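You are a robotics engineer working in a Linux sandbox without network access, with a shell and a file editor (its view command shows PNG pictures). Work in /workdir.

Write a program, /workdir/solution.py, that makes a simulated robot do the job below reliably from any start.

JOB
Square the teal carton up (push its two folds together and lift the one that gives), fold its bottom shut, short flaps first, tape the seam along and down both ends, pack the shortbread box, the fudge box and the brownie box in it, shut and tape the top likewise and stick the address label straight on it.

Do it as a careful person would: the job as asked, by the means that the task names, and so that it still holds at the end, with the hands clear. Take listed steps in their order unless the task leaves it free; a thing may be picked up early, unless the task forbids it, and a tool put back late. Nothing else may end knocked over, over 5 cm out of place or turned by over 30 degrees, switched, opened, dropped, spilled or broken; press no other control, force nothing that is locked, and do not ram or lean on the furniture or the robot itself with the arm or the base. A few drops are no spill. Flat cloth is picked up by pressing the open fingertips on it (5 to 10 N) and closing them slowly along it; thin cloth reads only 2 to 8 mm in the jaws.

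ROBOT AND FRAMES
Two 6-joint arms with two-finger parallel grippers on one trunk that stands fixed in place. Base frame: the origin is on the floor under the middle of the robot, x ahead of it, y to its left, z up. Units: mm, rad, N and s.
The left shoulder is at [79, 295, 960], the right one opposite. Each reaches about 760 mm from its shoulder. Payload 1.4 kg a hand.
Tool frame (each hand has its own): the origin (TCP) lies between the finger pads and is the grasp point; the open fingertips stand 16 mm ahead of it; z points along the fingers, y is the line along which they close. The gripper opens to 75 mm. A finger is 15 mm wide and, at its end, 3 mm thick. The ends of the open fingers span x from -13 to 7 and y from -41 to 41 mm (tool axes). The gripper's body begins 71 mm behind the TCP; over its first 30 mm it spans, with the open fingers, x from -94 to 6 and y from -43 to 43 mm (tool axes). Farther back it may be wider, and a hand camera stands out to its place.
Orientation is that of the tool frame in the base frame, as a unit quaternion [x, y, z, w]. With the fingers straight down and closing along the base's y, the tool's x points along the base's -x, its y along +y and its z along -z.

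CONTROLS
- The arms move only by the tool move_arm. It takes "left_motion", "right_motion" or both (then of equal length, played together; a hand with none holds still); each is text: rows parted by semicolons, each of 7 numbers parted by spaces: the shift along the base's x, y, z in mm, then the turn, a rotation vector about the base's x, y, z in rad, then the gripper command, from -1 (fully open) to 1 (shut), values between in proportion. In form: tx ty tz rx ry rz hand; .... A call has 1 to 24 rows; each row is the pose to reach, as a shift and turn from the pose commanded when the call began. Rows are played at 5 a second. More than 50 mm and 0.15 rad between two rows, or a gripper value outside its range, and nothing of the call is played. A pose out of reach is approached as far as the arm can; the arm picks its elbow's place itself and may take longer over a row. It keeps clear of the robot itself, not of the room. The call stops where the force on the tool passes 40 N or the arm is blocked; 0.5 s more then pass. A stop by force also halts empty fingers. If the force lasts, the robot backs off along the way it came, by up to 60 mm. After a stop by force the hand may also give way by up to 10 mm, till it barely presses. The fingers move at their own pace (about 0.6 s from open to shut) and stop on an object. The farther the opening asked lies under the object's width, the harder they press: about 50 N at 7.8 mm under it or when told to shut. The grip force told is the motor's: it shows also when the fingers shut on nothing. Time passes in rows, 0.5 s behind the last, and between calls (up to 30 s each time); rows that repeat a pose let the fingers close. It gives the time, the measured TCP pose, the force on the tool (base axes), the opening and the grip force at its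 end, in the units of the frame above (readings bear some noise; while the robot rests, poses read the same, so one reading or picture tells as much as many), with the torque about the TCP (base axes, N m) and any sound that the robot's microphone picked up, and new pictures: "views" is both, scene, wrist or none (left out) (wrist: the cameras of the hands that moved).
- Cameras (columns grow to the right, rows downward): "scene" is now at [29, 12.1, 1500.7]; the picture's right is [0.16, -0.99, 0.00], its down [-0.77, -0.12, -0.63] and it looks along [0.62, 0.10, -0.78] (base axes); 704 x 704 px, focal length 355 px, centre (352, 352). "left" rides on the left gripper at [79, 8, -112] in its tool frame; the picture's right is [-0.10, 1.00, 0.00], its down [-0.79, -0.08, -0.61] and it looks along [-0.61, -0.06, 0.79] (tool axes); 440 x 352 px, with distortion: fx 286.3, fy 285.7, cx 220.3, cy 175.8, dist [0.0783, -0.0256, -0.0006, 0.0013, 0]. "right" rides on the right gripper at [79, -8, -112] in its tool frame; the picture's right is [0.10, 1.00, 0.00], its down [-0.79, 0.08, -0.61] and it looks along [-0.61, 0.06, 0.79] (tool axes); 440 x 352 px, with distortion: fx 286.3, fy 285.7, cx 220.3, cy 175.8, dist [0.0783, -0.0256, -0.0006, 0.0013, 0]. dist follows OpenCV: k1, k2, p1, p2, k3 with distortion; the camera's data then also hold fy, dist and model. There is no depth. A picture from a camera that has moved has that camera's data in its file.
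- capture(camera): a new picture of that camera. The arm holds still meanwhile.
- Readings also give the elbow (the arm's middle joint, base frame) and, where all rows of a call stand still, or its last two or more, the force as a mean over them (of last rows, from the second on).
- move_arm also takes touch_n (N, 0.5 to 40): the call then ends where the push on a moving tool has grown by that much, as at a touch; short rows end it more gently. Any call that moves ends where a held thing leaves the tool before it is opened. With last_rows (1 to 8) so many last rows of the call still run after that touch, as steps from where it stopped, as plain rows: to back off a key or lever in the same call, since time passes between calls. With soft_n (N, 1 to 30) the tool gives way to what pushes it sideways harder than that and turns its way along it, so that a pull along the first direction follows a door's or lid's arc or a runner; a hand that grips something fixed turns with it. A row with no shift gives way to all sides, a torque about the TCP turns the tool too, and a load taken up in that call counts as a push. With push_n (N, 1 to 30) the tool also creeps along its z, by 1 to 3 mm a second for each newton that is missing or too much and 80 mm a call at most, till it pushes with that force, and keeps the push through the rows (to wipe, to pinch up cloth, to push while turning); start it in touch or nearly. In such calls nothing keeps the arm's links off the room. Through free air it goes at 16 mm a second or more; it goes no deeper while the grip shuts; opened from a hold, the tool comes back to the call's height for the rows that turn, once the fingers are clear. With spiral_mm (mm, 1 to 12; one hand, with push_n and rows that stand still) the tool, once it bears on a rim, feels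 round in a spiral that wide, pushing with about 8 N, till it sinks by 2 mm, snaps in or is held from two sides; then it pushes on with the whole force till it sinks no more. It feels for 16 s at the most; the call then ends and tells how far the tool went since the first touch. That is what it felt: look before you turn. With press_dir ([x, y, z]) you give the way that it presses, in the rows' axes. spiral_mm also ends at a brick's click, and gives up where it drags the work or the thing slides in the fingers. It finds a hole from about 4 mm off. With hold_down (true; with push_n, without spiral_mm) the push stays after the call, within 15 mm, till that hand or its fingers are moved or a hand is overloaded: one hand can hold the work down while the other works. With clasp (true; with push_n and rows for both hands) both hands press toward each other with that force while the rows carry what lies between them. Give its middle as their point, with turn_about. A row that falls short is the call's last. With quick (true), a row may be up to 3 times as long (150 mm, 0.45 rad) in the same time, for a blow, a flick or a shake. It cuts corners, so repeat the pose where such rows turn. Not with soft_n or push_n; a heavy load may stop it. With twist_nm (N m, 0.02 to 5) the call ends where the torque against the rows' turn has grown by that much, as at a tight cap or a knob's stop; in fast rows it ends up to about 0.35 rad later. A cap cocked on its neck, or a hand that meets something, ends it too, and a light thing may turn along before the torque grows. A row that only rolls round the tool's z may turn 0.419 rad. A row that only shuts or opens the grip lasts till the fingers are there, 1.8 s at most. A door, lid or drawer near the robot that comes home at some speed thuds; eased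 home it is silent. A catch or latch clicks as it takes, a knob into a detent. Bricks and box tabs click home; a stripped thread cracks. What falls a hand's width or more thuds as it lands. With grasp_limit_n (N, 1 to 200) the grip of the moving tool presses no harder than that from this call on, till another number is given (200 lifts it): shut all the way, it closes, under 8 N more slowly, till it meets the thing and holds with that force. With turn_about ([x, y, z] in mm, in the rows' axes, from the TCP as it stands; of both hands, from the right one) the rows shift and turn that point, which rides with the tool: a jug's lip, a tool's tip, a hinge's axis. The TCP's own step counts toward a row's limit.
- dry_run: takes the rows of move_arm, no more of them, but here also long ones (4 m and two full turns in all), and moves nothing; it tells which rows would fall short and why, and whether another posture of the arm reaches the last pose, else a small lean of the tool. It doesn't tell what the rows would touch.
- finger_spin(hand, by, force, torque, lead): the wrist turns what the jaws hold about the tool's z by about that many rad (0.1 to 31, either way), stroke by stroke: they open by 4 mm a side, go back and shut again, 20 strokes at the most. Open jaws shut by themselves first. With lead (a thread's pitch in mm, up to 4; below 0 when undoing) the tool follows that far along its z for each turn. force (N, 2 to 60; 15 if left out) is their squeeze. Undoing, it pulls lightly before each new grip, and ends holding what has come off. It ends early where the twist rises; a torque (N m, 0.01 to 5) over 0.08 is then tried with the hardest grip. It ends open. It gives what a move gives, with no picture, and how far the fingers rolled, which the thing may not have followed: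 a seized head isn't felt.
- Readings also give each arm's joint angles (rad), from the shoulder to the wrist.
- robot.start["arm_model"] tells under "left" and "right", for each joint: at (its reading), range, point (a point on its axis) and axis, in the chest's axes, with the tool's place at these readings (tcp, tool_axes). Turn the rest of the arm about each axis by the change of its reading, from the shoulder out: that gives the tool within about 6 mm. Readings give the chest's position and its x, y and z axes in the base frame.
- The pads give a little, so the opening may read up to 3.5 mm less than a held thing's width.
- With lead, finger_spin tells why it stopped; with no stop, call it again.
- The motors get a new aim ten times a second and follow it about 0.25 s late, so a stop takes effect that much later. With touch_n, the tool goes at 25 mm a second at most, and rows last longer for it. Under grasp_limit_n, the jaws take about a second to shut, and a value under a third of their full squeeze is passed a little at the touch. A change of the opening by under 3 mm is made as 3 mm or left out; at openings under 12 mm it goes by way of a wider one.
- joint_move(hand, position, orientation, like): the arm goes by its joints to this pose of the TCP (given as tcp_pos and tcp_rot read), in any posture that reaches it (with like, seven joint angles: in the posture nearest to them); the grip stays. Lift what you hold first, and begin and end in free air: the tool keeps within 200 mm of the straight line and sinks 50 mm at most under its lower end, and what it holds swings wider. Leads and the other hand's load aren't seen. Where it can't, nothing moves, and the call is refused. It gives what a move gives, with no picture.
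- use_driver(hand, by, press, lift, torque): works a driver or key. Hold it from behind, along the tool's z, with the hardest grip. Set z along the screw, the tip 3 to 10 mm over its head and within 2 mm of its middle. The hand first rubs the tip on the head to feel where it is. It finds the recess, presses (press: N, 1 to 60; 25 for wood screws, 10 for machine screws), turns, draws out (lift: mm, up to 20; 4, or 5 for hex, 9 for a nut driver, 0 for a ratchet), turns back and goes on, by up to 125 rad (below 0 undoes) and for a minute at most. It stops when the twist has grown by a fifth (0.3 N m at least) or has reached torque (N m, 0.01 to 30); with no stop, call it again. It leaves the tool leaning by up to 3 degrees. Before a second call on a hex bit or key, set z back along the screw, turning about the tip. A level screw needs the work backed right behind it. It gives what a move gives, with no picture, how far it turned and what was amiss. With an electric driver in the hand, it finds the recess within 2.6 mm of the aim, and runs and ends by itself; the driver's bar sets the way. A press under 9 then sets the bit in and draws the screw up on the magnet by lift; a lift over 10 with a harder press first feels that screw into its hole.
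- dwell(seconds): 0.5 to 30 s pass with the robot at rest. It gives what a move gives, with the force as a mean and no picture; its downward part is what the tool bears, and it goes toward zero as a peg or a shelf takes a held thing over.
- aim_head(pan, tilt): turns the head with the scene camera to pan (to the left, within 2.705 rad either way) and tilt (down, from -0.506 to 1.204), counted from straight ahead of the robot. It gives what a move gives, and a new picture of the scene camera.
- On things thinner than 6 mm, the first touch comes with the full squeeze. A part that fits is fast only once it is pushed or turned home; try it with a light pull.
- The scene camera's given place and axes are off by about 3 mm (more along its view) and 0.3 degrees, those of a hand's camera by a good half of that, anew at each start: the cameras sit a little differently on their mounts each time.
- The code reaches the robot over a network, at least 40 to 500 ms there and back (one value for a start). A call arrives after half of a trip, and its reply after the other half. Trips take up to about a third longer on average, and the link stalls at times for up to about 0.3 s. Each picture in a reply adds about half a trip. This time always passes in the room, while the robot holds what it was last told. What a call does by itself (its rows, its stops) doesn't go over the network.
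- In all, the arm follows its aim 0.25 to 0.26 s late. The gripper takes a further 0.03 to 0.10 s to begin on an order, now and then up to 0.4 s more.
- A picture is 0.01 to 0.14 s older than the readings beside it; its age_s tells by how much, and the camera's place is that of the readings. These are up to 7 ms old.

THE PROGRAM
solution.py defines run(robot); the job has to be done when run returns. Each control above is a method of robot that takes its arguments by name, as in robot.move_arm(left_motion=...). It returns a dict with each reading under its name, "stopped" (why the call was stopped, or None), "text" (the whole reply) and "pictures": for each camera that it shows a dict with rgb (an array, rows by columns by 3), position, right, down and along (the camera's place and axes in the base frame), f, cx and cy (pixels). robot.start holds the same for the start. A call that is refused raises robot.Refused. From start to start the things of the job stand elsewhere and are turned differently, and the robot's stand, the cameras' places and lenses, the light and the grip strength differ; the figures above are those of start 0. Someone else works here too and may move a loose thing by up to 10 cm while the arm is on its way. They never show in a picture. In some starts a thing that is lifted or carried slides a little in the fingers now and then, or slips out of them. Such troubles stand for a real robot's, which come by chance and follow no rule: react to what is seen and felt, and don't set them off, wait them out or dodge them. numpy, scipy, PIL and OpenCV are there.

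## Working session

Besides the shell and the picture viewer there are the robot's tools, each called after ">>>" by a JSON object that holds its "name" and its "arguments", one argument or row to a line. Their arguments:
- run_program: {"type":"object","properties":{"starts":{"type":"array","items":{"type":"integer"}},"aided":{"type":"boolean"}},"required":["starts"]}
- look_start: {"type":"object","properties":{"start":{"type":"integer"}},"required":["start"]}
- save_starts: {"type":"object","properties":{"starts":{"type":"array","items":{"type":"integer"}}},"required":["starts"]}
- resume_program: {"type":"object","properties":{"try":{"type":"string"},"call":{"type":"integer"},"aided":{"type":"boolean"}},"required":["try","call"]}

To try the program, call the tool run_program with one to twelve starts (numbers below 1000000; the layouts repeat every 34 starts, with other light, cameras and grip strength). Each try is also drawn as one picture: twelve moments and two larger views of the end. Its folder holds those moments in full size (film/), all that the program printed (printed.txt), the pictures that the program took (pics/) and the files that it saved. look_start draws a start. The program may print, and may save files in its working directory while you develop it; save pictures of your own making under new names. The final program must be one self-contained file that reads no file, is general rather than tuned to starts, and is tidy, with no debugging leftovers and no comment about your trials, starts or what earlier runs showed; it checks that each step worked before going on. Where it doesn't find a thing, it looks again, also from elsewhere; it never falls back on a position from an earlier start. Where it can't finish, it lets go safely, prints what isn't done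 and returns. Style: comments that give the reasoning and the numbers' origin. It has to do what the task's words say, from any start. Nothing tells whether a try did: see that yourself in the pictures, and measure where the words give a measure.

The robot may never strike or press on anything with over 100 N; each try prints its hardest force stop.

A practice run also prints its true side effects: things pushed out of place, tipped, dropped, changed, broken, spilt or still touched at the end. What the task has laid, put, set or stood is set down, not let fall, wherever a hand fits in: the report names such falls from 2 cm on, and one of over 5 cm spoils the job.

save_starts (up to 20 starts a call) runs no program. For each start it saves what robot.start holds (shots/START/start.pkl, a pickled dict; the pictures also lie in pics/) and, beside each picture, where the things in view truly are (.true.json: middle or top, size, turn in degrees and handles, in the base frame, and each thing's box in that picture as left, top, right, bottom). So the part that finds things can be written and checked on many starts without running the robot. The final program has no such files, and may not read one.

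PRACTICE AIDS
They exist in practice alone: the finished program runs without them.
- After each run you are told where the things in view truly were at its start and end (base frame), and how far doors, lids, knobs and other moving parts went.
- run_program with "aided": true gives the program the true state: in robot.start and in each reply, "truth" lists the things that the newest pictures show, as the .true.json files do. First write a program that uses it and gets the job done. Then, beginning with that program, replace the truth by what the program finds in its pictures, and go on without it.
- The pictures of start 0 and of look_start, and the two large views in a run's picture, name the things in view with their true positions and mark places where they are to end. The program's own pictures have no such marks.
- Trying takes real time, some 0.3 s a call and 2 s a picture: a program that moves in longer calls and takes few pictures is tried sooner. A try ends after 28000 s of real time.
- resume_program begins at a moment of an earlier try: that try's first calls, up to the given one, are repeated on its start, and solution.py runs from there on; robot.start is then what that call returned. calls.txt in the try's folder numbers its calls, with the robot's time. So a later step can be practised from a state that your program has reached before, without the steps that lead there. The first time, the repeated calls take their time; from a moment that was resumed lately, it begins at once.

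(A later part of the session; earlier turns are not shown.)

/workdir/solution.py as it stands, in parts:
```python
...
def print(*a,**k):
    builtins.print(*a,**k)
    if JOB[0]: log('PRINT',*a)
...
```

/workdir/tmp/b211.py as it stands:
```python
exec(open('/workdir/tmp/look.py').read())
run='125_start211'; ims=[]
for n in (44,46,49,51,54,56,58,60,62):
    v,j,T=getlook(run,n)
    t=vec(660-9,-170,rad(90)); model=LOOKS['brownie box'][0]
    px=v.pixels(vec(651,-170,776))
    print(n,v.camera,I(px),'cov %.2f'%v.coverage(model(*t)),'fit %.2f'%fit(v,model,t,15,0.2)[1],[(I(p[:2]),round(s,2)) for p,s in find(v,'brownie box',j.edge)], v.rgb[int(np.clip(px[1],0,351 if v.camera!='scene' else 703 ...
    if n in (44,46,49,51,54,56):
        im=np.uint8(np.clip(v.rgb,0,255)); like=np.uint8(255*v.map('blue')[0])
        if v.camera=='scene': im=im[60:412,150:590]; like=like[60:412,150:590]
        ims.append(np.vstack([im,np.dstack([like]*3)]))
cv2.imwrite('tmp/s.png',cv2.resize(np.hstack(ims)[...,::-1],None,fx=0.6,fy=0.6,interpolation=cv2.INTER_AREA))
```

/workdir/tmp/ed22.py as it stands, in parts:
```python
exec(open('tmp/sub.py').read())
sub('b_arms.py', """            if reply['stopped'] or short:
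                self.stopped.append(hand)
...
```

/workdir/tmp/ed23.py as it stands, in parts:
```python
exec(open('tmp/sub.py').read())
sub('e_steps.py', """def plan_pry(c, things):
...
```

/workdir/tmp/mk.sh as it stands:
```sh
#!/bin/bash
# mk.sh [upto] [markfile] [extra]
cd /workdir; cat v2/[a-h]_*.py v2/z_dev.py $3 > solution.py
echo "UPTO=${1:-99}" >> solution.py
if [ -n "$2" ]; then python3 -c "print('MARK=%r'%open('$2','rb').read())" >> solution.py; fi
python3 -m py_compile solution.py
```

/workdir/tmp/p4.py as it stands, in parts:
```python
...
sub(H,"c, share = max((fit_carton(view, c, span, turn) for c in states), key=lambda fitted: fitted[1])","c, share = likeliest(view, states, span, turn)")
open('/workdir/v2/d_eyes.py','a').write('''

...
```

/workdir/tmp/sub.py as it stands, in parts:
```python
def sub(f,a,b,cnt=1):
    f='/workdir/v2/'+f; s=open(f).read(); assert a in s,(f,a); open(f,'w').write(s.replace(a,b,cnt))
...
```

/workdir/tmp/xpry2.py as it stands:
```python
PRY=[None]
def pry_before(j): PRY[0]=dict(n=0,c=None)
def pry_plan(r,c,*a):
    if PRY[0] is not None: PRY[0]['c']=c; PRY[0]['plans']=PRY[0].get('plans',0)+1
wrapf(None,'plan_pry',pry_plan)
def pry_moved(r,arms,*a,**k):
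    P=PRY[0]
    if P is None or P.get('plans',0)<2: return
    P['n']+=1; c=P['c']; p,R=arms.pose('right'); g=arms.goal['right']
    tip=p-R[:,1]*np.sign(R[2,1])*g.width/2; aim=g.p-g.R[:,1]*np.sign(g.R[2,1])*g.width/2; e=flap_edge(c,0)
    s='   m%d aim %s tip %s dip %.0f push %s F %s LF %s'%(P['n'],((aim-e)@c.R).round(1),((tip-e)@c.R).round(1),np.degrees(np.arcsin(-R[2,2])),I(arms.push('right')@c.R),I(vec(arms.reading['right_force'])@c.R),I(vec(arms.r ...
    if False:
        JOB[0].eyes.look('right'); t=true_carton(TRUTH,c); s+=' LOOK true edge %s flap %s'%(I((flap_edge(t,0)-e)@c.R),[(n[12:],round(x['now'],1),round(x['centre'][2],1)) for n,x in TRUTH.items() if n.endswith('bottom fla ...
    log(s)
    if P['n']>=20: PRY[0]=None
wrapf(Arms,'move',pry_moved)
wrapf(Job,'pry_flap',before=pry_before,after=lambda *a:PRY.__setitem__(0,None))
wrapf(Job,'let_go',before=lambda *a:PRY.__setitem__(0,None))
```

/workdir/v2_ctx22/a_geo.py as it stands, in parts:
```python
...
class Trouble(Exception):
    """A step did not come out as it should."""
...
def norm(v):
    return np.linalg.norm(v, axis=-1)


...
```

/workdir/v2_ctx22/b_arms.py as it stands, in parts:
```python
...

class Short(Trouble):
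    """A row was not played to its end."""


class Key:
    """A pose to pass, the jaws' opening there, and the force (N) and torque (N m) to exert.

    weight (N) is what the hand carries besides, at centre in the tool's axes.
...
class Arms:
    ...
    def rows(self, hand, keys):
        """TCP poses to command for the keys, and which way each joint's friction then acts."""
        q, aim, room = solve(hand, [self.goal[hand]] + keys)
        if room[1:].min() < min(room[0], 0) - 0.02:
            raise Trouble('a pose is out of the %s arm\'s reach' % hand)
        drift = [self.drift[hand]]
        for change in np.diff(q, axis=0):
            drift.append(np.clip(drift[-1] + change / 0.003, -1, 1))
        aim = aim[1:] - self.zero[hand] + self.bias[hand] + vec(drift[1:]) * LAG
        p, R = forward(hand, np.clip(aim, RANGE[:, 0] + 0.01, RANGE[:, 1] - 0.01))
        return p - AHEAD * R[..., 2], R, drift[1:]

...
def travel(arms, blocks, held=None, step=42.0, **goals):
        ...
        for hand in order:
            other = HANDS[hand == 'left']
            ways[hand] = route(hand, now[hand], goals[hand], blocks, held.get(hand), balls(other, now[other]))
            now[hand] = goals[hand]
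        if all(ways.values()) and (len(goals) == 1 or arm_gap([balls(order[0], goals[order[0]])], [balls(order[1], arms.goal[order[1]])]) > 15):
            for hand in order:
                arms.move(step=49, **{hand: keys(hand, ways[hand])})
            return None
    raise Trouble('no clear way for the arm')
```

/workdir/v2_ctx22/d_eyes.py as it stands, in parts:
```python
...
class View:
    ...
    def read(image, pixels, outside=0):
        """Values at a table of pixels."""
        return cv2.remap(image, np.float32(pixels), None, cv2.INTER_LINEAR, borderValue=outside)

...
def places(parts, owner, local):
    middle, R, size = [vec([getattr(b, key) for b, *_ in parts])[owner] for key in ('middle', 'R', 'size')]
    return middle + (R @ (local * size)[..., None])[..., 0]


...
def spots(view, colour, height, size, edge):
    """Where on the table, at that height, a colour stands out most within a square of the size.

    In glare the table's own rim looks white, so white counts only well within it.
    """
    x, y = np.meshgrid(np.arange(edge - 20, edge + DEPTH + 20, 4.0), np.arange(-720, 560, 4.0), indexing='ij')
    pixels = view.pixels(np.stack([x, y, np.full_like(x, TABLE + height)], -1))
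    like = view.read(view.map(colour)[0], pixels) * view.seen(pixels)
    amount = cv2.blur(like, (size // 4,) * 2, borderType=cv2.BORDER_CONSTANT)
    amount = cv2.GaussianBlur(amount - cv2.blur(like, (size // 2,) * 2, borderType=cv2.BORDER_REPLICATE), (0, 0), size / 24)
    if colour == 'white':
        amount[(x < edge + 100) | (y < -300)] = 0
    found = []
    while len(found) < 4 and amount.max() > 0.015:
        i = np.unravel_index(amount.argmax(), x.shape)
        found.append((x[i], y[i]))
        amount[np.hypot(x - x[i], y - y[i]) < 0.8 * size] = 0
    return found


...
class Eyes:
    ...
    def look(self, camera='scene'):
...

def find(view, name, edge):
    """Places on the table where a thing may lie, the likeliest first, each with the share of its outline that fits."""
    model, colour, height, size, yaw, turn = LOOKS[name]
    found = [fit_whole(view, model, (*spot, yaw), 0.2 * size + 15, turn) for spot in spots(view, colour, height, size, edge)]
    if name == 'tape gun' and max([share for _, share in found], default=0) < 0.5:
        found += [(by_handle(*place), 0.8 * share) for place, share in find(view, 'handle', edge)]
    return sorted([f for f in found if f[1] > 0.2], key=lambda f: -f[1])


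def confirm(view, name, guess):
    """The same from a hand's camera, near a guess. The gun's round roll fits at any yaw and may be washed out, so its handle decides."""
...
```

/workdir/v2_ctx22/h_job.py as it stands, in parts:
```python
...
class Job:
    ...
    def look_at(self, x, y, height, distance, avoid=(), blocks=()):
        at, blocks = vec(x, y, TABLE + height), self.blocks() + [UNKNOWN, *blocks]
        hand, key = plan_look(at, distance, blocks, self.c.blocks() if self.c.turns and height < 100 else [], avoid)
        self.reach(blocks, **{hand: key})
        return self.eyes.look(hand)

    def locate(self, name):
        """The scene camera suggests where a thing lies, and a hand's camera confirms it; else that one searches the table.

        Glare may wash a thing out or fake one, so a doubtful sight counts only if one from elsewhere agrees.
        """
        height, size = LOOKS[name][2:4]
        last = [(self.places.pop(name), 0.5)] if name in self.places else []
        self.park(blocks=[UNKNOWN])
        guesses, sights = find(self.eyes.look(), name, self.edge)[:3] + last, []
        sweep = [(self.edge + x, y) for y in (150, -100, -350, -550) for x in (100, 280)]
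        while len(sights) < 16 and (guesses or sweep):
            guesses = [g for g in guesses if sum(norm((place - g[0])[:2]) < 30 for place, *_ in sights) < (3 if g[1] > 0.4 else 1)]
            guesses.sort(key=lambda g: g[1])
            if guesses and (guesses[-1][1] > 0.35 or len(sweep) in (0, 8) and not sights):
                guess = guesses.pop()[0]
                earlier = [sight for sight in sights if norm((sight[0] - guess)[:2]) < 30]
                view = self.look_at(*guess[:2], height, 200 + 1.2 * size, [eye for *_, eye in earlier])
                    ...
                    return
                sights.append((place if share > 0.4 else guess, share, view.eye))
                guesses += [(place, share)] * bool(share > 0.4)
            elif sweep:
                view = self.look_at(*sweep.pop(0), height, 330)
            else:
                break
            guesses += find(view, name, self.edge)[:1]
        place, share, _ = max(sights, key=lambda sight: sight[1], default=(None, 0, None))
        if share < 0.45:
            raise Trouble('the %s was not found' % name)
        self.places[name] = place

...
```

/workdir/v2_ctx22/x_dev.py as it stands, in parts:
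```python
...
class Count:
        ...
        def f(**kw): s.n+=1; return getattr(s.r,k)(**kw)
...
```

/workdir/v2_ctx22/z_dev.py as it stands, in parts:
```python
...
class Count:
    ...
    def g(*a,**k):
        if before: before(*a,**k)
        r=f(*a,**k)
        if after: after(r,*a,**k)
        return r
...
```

View /workdir/tmp/s.png

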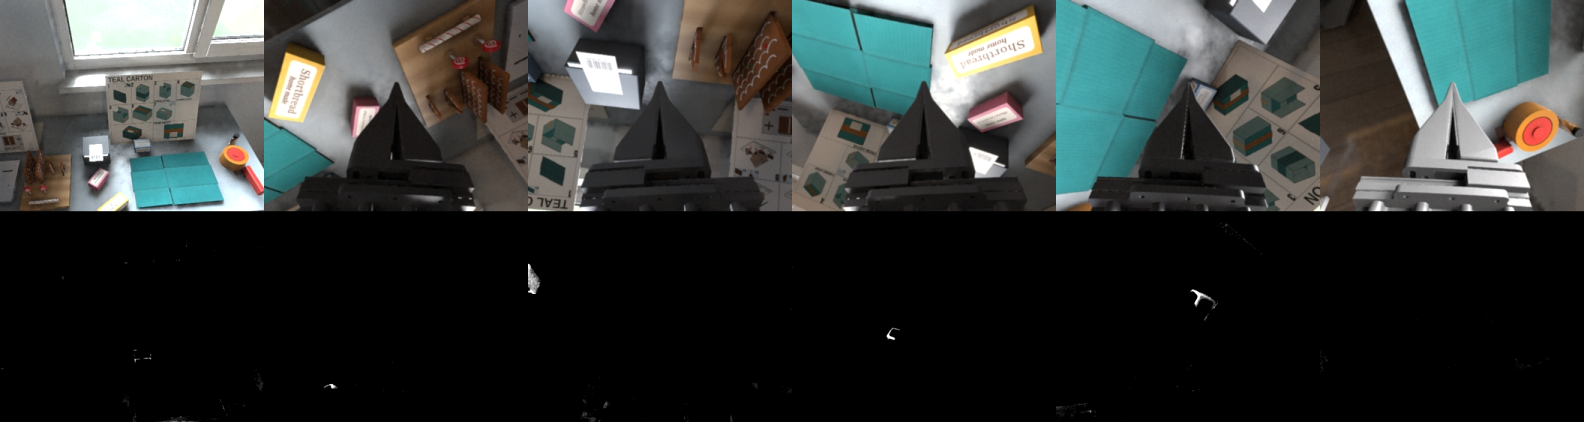

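```bash
cd /workdir && cat > tmp/ed24.py <<'EOF'
exec(open('tmp/sub.py').read())
sub('d_eyes.py', "amount.max() > 0.015", "amount.max() > 0.002")
sub('d_eyes.py', "def find(view, name, edge):", "def find(view, name, edge, least=0.2):")
sub('d_eyes.py', "if f[1] > 0.2], key", "if f[1] >= least], key")
sub('b_arms.py', '''class Short(Trouble):
    """A row was not played to its end."""
''', '''class Short(Trouble):
    """A row was not played to its end."""


class Unreachable(Trouble):
    """A move was not begun, since it can't be made."""
''')
sub('b_arms.py', "raise Trouble('a pose is out of", "raise Unreachable('a pose is out of")
sub('b_arms.py', "raise Trouble('no clear way for the arm')", "raise Unreachable('no clear way for the arm')")
s=open('v2/h_job.py').read()
a=s.index("        guesses, sights = find(self.eyes.look(), name, self.edge)[:3] + last, []")
b=s.index("        place, share, _ = max(sights, key=lambda sight: sight[1], default")
s=s[:a]+'''        guesses, sights = find(self.eyes.look(), name, self.edge, 0)[:3] + last, []
        sweep = [(self.edge + x, y) for x in (320, 80, 200) for y in (-190, -20, 150, -360, -530)]
        for _ in range(40):
            guesses = [g for g in guesses if sum(norm((place - g[0])[:2]) < 30 for place, *_ in sights) < (3 if g[1] > 0.4 else 1)]
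            guesses.sort(key=lambda g: g[1])
            with suppress(Short, Unreachable):
                if guesses:
                    guess = guesses.pop()[0]
                    earlier = [sight for sight in sights if norm((sight[0] - guess)[:2]) < 30]
                    view = self.look_at(*guess[:2], height, 200 + 1.2 * size, [eye for *_, eye in earlier])
                    place, share = confirm(view, name, guess)
                    agreeing = [(good, other) for other, good, _ in earlier if min(good, share) > 0.4 and norm((other - place)[:2]) < 8]
                    if share > 0.7 or agreeing:
                        self.places[name] = max(agreeing + [(share, place)], key=lambda sight: sight[0])[1]
                        return
                    sights.append((place if share > 0.4 else guess, share, view.eye))
                    guesses += [(place, share)] * bool(share > 0.4) + find(view, name, self.edge)[:1]
                elif sweep:
                    guesses = find(self.look_at(*sweep.pop(0), height, 330), name, self.edge, 0)[:1]
'''+s[b:]
open('v2/h_job.py','w').write(s)
EOF
python3 tmp/ed24.py; sed -i 's/find(v,.brownie box.,j.edge)/find(v,"brownie box",j.edge,0)/' tmp/b211.py; cat tmp/vlib.py | head -5; OMP_NUM_THREADS=1 python3 tmp/b211.py; sed -n '/^def plan_look/,/^def /p' v2/d_eyes.py;  W=130 tmp/lg.sh 125_start250 92 137 '  fit' | head -20; W=130 tmp/lg.sh 125_start238 85 122 'carton [0-9]\|  fit' | head -30
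```

```text
exec(open('/workdir/tmp/lib2.py').read()); exec(open('/workdir/v2/x_dev.py').read())
def load(d):
    D=pickle.load(open(d+'/data.pkl','rb'))
    for e in D: e['pic']['rgb']=cv2.imdecode(e['pic']['rgb'],1); e['T']={t['name']:t for t in e['truth'] or []}
    return D
44 scene 386,299 cov 1.00 fit 0.06 [('665,-178', np.float64(0.08)), ('337,-280', np.float64(0.0)), ('326,-111', np.float64(0.0)), ('460,-642', np.float64(0.0))] [149. 152. 151.]
46 right 101,321 cov 0.00 fit 0.00 [] [19. 18. 17.]
49 left -36,123 cov 0.31 fit 0.17 [('632,-153', np.float64(0.07)), ('677,-174', np.float64(0.06)), ('626,-122', np.float64(0.05))] [59. 67. 78.]
51 left 177,224 cov 0.13 fit 0.00 [('612,-174', np.float64(0.0))] [45. 42. 41.]
54 right 238,167 cov 0.37 fit 0.25 [('650,-165', np.float64(0.08)), ('634,-4', np.float64(0.0))] [147. 140. 137.]
56 right 478,-240 cov 0.00 fit 0.00 [('523,-652', np.float64(0.0))] [51. 51. 50.]
58 right 357,-154 cov 0.00 fit 0.00 [] [107.  93.  83.]
60 right 830,-4791 cov 0.00 fit 0.00 [('619,-647', np.float64(0.0))] [144. 100.  67.]
62 right -1,-2283 cov 0.00 fit 0.00 [] [ 61. 153. 157.]
def plan_look(at, distance, blocks, screens, avoid):
    """The hand and key for a steep view of a point, past the screens, and from elsewhere than the places to avoid."""
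    def margins(hand, v):
        key = look_key(hand, at, *v)
        eye = key.p + key.R @ mount(hand)[0]
        free = min([b.distance(np.linspace(at, eye, 8)[1:]).min() for b in screens], default=99)
        anew = min([norm(unit(eye - at) - unit(other - at)) for other in avoid], default=1)
        return np.r_[rate({hand: [key]}, blocks, spare=0) - 10, 35 * v[1], 35 + (distance - v[2]) / 4, free - 25, 10 + 40 * anew]
    firsts = [(0, 0.8), (0, 1.2)] + [(-0.8, 0.9), (0.8, 0.9)] * bool(avoid)
    choices = [(hand, [*first, distance, 0], [-1.2, 0.6, distance - 20, -1.5], [1.2, 1.5, distance + 80, 1.5]) for hand in HANDS for first in firsts]
    hand, v, _ = best_of(margins, choices, 50, 2)
    return hand, look_key(hand, at, *v)


def calibration_keys(hand, flat, blocks, near):
92 SLIDE_FLAT
92    plan_slide 44,41,60,55,64,103,63,22,45
103   carton 30 0.99 483,-304 y-85 t0 s2 f0,0,0,0 true 501,-296 y-86 t0 s2 f0,0,0,0
103 SLIDE_FLAT
103    plan_slide 42,50,61,56,60,103,59,22,45
114   carton 30 0.99 485,-301 y-84 t0 s2 f0,0,0,0 true 503,-293 y-84 t0 s2 f0,0,0,0
114 SLIDE_FLAT
114    plan_slide 42,39,61,63,61,103,78,23,42
127   carton 30 0.99 486,-298 y-83 t0 s2 f0,0,0,0 true 504,-290 y-83 t0 s2 f0,0,0,0
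127 SLIDE_FLAT
127    plan_slide 18,5,64,54,65,104,86,27,45
137   carton 30 1.00 478,-279 y-72 t0 s2 f0,0,0,0 true 496,-271 y-71 t0 s2 f0,0,0,0
137 RELAY shortbread box
137    plan_relay (60, 'left', -1, [-8.56, -0.08, 0.0, 0.0], '418,31,759')
85   hold tape gun 22.0
88 SLIDE_FLAT
88    plan_slide 61,82,89,57,65,105,69,36,44
100 RELAY brownie box
100    plan_relay (67, 'left', -1, [-9.6, -0.8, 0.0, 0.0], '396,126,758')
102 again left brownie box 643,75,13 true 652,81,758,13,0
104   hold brownie box 0.9
104 PRINT trying again: the brownie box is not in the jaws
104 LET_GO
111 locate brownie box 571,82,12 true 579,89,758,12,0
111 RELAY brownie box
111    plan_relay (58, 'left', -1, [-9.64, -0.8, 0.38, -0.06], '396,126,758')
113 again left brownie box 567,82,12 true 579,89,758,12,0
115   hold brownie box 54.3
116   hold brownie box 52.8
118   hold brownie box 51.3
120 again left brownie box 400,127,-19 true 407,129,758,-19,0
122 ===== 2 square the carton up 320.0
122 SWING
122 PRY_FLAP
122    plan_pry 66,40,35,54,27,89,23,22,19,22
```

```bash
cd /workdir && for d in runs/12[345]_start*; do echo -n "$(basename $d | sed 's/_start/:/')=$(grep -c SLIDE_FLAT $d/log.txt) "; done; echo; grep -h "plan_slide" runs/125_start250/log.txt | head -2; (OMP_NUM_THREADS=1 timeout 2400 python3 tmp/sweep.py full 12 8 23 30 5 15 0 7 > tmp/sweep22.txt 2>&1 &) ; tmp/mk.sh 99 "" tmp/xpry2.py; cat > tmp/smoke.py <<'EOF'
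import re,sys
src=open('solution.py').read()
g={}; import os; os.chdir('/tmp'); exec(src,g)
class J: pass
import types
j=g['Job'].__new__(g['Job']); j.arms=types.SimpleNamespace(robot=types.SimpleNamespace(n=0)); g['JOB'][0]=j
c=g['flat_at'](475,-200,-1.57); g['PRY'][0]=dict(n=0,c=None)
print(g['plan_pry'](c,[g['leaflets'](290)],[1])[1:])
EOF
OMP_NUM_THREADS=1 python3 tmp/smoke.py
```

```text
123:173=1 123:174=1 123:175=2 123:179=1 123:180=1 123:183=1 123:186=1 123:187=1 123:192=1 123:193=4 123:195=1 123:198=1 124:175=2 124:180=1 124:183=1 124:186=1 124:187=1 124:195=1 124:204=1 124:205=2 124:210=2 124:215=1 124:216=4 124:224=1 125:206=1 125:211=0 125:218=1 125:225=1 125:229=1 125:233=1 125:238=1 125:239=1 125:244=2 125:249=1 125:250=4 125:258=1 
92    plan_slide 44,41,60,55,64,103,63,22,45
103    plan_slide 42,50,61,56,60,103,59,22,45
(array([45.53, 91.33, 28.09, 28.8 , 27.81, 82.28, 24.45, 16.04, 21.22, 19.52]), 1)
```

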